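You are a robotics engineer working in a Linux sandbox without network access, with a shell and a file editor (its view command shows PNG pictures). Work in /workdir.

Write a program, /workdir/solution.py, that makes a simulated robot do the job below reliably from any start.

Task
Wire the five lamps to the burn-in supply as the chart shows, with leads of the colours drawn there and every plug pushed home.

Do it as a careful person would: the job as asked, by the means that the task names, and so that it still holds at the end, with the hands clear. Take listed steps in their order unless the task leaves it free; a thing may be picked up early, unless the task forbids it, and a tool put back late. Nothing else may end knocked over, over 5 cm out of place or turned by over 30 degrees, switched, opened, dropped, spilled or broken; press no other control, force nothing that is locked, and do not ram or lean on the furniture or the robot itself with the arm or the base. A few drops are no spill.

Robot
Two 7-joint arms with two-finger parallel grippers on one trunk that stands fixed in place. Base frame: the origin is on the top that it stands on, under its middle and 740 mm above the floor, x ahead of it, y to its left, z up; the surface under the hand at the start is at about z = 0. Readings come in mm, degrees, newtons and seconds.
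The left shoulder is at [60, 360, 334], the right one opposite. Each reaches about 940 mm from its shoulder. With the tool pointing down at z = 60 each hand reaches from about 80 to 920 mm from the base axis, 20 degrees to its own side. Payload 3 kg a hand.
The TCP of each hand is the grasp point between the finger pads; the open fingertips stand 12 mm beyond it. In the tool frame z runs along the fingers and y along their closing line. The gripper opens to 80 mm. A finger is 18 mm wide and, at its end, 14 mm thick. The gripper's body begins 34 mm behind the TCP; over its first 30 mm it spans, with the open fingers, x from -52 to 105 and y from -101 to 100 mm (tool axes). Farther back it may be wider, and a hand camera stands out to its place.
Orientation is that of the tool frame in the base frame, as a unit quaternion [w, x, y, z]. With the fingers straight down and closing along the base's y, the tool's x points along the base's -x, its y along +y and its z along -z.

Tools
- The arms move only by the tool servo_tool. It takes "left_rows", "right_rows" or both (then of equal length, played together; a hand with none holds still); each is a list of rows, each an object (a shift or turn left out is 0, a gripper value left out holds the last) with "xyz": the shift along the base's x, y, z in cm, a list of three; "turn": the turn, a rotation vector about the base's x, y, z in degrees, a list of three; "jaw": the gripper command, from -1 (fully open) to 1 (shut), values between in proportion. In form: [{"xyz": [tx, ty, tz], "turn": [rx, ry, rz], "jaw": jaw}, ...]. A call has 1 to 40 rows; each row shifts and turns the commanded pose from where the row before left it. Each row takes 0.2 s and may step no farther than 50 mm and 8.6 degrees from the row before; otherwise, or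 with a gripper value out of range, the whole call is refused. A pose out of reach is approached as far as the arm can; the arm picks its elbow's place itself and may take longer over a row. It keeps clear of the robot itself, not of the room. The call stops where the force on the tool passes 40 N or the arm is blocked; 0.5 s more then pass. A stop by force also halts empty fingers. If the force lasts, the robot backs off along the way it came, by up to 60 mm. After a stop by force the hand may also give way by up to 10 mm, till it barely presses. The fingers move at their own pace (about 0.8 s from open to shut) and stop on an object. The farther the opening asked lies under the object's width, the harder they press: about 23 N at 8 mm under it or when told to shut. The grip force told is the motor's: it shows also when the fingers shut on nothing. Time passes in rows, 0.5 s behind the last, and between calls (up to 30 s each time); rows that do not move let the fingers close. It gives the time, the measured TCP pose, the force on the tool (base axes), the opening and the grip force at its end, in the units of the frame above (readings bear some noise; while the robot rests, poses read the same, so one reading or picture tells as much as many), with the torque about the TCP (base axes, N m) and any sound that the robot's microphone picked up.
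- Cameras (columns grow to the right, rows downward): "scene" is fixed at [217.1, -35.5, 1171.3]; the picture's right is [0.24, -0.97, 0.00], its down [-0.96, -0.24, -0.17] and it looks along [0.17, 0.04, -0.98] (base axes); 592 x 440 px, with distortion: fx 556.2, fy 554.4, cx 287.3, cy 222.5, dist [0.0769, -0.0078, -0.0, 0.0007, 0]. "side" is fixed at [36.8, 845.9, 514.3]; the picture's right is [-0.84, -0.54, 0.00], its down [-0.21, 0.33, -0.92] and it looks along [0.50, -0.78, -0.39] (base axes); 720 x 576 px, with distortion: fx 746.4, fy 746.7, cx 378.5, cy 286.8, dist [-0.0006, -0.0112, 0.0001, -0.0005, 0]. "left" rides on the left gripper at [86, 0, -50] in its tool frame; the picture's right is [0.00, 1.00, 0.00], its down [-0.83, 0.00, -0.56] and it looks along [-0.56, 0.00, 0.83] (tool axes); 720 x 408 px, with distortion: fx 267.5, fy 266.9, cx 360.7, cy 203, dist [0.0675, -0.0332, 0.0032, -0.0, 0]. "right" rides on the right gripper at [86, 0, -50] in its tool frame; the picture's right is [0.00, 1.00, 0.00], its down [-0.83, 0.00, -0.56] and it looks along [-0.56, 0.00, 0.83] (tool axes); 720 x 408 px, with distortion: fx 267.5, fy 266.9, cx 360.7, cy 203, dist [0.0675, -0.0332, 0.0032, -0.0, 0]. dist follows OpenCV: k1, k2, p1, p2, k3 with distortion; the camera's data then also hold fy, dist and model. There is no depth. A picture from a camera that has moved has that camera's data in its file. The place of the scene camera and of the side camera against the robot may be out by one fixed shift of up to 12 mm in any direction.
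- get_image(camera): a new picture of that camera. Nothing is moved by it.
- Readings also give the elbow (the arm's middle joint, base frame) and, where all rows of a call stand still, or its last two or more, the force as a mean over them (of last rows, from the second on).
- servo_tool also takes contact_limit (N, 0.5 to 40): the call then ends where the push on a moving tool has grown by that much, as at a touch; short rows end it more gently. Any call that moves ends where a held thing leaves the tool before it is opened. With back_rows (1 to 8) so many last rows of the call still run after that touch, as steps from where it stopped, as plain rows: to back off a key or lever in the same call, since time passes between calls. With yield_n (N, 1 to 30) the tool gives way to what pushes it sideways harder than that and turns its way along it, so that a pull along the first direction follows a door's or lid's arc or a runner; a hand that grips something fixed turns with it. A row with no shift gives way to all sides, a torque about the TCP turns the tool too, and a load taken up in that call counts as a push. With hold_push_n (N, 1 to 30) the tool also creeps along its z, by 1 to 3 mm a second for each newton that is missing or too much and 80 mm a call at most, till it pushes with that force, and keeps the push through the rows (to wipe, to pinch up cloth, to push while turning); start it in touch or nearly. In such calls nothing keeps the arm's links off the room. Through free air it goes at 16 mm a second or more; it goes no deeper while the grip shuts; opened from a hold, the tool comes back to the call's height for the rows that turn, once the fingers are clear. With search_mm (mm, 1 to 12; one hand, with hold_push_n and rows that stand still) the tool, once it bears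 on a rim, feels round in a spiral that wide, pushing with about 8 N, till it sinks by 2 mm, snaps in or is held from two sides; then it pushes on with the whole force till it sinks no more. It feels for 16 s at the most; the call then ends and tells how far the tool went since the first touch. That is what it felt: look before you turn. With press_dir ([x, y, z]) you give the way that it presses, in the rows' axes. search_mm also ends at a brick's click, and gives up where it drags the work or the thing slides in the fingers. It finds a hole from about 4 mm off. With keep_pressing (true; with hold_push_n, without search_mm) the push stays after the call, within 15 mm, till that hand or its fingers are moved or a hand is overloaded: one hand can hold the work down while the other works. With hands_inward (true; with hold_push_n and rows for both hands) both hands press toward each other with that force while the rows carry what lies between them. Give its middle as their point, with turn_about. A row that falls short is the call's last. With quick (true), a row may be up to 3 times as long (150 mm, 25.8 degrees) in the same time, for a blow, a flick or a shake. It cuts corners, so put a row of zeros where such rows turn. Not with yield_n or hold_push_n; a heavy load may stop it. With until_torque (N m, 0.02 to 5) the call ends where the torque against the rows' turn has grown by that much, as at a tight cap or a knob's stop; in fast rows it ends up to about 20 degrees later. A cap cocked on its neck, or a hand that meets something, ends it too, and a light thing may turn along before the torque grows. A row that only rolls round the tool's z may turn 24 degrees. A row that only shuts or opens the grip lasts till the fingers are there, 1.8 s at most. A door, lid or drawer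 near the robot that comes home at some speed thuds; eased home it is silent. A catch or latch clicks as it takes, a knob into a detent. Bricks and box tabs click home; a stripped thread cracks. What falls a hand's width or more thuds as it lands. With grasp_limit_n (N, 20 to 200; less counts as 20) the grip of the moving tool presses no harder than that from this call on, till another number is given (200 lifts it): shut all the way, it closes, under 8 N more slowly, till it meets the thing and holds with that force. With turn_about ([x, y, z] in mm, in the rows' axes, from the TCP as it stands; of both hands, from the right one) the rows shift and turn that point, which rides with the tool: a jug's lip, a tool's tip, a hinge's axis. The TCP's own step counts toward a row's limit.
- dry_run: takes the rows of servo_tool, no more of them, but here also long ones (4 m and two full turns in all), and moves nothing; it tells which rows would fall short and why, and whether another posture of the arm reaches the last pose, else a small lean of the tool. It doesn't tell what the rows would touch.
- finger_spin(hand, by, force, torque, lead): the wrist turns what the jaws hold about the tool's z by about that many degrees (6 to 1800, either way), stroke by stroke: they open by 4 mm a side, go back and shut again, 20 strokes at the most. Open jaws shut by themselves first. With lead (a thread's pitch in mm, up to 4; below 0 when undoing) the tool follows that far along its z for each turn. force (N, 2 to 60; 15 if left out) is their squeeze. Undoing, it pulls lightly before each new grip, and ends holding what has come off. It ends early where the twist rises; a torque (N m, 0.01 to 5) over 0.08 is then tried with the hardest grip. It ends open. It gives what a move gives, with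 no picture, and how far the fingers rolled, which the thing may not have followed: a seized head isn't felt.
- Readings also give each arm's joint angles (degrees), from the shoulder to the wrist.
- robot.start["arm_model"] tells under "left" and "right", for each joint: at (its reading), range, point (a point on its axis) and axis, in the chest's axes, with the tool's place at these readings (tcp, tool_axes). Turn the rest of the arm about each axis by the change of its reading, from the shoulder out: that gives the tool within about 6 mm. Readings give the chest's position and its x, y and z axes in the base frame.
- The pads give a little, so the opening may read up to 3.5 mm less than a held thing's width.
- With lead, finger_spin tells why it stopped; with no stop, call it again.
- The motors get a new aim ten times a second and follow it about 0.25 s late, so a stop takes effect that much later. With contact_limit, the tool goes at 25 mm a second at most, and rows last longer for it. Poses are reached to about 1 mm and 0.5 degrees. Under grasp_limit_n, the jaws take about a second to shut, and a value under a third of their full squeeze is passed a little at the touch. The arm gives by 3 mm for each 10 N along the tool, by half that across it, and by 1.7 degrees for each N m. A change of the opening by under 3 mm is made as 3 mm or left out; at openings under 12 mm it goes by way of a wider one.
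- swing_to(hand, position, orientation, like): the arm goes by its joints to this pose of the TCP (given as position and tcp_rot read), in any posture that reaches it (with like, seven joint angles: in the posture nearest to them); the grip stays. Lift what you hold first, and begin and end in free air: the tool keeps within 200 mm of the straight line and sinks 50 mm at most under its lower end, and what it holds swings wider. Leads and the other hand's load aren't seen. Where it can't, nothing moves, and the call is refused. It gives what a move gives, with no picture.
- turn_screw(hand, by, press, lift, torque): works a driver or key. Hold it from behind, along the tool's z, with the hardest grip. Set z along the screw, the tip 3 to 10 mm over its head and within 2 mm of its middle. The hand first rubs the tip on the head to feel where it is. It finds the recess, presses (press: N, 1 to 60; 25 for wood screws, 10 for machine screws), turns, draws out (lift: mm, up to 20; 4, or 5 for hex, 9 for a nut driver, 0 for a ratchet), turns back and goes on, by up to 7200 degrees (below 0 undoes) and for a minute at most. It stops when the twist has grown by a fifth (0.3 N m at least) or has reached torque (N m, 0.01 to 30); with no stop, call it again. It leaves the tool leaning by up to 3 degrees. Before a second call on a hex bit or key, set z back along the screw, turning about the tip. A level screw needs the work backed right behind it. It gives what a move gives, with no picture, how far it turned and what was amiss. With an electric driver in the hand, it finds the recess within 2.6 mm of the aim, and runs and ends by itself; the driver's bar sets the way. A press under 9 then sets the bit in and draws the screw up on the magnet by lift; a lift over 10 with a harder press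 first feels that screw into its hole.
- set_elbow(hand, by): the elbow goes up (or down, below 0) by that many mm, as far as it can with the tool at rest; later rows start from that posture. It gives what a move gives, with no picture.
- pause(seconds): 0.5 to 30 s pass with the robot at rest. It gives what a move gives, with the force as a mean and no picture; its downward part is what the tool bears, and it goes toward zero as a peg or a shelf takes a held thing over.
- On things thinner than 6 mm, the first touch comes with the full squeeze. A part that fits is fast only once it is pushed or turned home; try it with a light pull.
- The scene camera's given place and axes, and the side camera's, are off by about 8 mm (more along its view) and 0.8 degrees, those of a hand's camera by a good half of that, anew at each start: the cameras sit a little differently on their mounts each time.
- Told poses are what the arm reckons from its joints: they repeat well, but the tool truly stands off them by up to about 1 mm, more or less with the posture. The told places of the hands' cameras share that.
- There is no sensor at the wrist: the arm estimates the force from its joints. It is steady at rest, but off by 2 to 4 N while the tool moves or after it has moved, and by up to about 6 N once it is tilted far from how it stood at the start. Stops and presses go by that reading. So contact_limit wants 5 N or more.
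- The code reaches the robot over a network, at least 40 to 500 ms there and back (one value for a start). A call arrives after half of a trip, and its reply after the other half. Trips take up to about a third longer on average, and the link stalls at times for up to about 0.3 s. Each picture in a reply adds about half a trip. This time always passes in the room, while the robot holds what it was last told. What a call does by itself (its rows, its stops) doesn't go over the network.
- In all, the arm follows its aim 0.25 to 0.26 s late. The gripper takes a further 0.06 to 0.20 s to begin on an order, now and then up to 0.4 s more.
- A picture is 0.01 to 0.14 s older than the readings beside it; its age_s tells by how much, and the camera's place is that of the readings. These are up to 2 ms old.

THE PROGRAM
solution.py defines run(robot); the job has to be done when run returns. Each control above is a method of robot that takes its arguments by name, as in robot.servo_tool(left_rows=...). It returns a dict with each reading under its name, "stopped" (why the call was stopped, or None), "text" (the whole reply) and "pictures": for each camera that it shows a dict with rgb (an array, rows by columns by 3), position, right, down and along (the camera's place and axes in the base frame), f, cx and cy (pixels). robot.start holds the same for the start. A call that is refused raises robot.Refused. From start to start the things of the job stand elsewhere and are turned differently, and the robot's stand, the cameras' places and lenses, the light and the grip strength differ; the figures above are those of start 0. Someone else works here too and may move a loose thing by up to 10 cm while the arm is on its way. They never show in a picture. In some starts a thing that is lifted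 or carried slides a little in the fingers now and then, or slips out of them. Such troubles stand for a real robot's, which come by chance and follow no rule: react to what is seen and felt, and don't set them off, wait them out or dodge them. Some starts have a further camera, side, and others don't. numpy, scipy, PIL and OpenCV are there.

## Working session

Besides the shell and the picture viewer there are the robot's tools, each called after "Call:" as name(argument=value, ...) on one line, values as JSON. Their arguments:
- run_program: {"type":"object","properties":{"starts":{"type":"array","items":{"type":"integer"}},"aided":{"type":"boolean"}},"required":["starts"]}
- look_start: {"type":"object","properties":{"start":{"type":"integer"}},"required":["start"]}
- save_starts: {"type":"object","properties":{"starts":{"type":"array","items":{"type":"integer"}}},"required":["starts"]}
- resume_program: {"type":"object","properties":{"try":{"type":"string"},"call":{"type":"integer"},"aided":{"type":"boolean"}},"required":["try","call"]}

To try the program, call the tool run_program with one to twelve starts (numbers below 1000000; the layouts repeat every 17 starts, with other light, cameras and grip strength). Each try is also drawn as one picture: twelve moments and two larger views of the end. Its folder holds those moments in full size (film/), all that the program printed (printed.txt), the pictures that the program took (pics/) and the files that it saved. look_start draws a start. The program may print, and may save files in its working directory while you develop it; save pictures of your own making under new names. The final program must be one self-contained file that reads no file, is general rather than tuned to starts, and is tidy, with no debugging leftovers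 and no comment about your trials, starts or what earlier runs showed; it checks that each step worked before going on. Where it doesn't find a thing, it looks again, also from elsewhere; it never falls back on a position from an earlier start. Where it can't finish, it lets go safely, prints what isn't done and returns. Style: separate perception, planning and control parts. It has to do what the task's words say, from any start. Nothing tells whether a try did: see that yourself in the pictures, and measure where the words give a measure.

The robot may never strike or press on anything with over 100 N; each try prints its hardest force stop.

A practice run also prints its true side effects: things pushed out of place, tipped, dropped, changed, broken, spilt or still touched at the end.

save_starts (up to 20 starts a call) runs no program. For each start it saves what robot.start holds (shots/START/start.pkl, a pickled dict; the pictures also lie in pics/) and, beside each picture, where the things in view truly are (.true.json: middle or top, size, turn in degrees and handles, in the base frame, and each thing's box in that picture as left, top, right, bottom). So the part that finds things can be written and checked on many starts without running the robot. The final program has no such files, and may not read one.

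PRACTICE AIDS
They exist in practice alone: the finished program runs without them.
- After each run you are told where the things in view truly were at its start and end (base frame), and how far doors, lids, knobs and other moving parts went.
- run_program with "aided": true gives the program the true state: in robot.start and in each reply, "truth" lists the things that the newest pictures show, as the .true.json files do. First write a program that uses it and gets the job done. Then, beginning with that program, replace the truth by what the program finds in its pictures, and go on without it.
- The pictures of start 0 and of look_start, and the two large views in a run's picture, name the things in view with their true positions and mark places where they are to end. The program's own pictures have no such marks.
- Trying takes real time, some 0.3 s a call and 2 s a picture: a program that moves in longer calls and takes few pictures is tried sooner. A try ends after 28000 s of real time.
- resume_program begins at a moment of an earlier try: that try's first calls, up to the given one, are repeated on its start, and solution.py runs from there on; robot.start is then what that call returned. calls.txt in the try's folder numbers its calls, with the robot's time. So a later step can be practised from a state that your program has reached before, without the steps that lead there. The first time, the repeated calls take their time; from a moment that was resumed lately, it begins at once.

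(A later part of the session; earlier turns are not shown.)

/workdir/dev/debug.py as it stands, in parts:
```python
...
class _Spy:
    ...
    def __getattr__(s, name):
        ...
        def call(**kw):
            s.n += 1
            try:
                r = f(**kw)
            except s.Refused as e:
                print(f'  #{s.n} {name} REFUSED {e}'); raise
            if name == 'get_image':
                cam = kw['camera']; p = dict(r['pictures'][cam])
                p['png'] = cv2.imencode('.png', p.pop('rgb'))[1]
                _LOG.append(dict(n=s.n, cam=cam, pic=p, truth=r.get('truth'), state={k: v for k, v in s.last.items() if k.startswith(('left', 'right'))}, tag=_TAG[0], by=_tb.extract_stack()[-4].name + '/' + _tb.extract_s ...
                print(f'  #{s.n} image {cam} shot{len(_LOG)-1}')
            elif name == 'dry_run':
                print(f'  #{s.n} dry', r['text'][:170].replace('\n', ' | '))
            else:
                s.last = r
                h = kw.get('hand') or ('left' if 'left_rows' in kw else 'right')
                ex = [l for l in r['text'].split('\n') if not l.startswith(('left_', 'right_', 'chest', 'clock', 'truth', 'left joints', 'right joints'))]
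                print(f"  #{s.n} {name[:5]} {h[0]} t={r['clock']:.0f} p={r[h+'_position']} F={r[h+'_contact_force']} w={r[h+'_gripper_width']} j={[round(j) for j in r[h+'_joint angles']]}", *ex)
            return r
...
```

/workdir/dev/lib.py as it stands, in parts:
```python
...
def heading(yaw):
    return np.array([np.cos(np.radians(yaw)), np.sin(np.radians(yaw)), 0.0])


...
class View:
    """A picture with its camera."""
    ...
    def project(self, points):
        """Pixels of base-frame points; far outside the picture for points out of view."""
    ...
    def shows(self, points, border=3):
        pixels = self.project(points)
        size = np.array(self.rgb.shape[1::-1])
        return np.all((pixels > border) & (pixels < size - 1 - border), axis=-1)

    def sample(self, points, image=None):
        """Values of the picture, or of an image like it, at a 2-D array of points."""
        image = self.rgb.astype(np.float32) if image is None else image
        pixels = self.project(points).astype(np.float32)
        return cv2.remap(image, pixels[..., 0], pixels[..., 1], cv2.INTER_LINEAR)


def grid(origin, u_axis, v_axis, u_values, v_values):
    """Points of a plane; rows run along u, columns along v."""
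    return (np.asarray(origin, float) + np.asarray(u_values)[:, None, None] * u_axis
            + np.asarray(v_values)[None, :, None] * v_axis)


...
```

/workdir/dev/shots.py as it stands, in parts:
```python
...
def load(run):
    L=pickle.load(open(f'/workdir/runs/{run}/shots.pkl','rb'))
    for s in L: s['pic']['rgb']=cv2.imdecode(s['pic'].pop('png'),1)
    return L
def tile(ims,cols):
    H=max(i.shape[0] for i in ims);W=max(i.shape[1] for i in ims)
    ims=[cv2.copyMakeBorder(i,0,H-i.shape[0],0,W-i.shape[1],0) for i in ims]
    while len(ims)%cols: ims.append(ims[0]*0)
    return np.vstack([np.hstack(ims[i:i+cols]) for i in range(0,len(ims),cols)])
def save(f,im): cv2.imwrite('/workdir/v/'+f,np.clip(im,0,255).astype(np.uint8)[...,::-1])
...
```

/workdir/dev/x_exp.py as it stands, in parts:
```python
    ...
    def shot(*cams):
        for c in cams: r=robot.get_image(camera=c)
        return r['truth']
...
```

View /workdir/runs/009_start1/film.png

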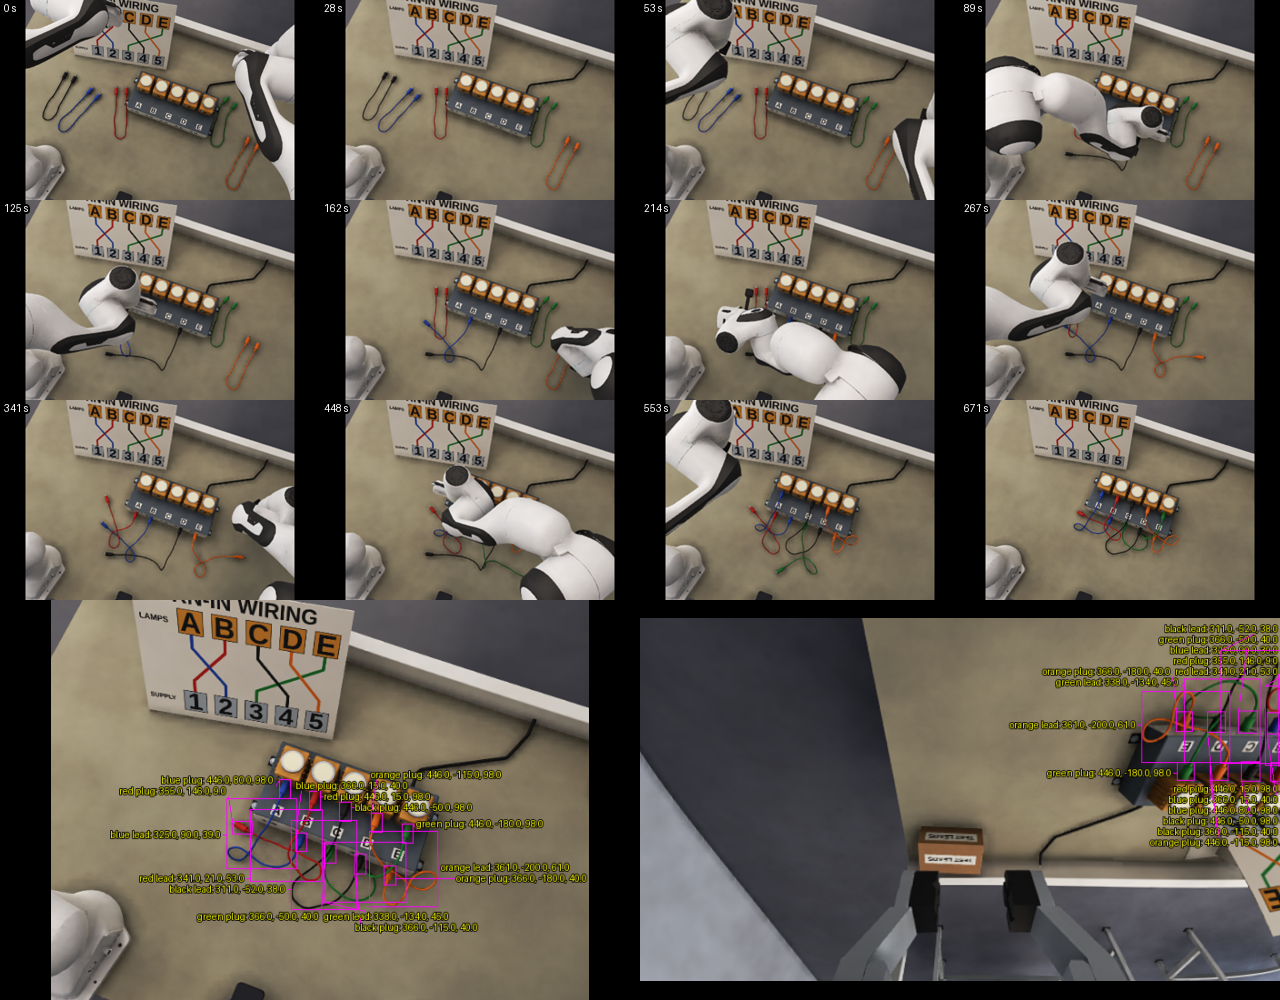

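```bash
cd /workdir; cat > dev/maps.py <<'E'
# maps.py run [first last cols scale]: top-down photo mosaics of the surveys of a run
from lib import *; from shots import *; import sys,re
run=sys.argv[1]; L=load(run); log=open(f'/workdir/runs/{run}/log.txt').read().split('\n')
sv=[];cur=[];notes=[]
for l in log:
    m=re.search(r'shot(\d+)',l)
    if m and 'survey' in L[int(m[1])]['by']: cur.append(L[int(m[1])])
    if l.startswith(' scene'): sv.append([cur,[]]); cur=[]
    if sv and l.startswith((' connect',' tow')): sv[-1][1].append(l)
a,b=(int(sys.argv[2]),int(sys.argv[3])) if len(sys.argv)>3 else (0,99)
cols=int(sys.argv[4]) if len(sys.argv)>4 else 3; st=float(sys.argv[5]) if len(sys.argv)>5 else 2.0
xs=np.arange(640,50,-st); ys=np.arange(600,-640,-st); G=grid([0,0,5],heading(0),heading(90),xs,ys); ims=[]
px=lambda p:(int((600-p[1])/st),int((640-p[0])/st))
for k,(shots,notes) in list(enumerate(sv))[a:b]:
    im=np.zeros(G.shape,np.float32); best=np.full(G.shape[:2],1e9)
    for s in shots:
        v=View(s['pic']); d=np.linalg.norm((G-v.position)[...,:2]*[.5,1],axis=-1); d[~(v.shows(G)&(v.project(G)[...,1]<v.finger_row))]=1e9
        c=v.sample(G); c*=np.array([170,160,135])/np.median(c[d<1e8],axis=0)
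        im[d<best]=c[d<best]; best=np.minimum(best,d)
    im=np.clip(im,0,255).astype(np.uint8); t=str(k)
    for n in notes:
        A=[np.array(x.replace(',',' ').split(),float) for x in re.findall(r'\[([-0-9., ]+)\]',n)]
        t+=' '+n.split()[0]+' '+' '.join(re.findall(r"'(\w+)'",n)[:2]); cv2.circle(im,px(A[0]),9,(255,255,0),1)
        if 'None' not in n[-6:]: cv2.drawMarker(im,px(A[-1]),(255,0,255),0,12,1)
    cv2.putText(im,t,(4,14),0,.5,(0,255,255),1); ims.append(im)
save('a.png',tile(ims,cols))
E
sed -i "s|by=_tb.extract_stack()\[-4\].name + '/' + _tb.extract_stack()\[-3\].name|by='/'.join(f.name for f in _tb.extract_stack()[-5:-2])|" dev/debug.py; cd dev; python3 maps.py 009_start1 0 15
```

```text
(no output)
```

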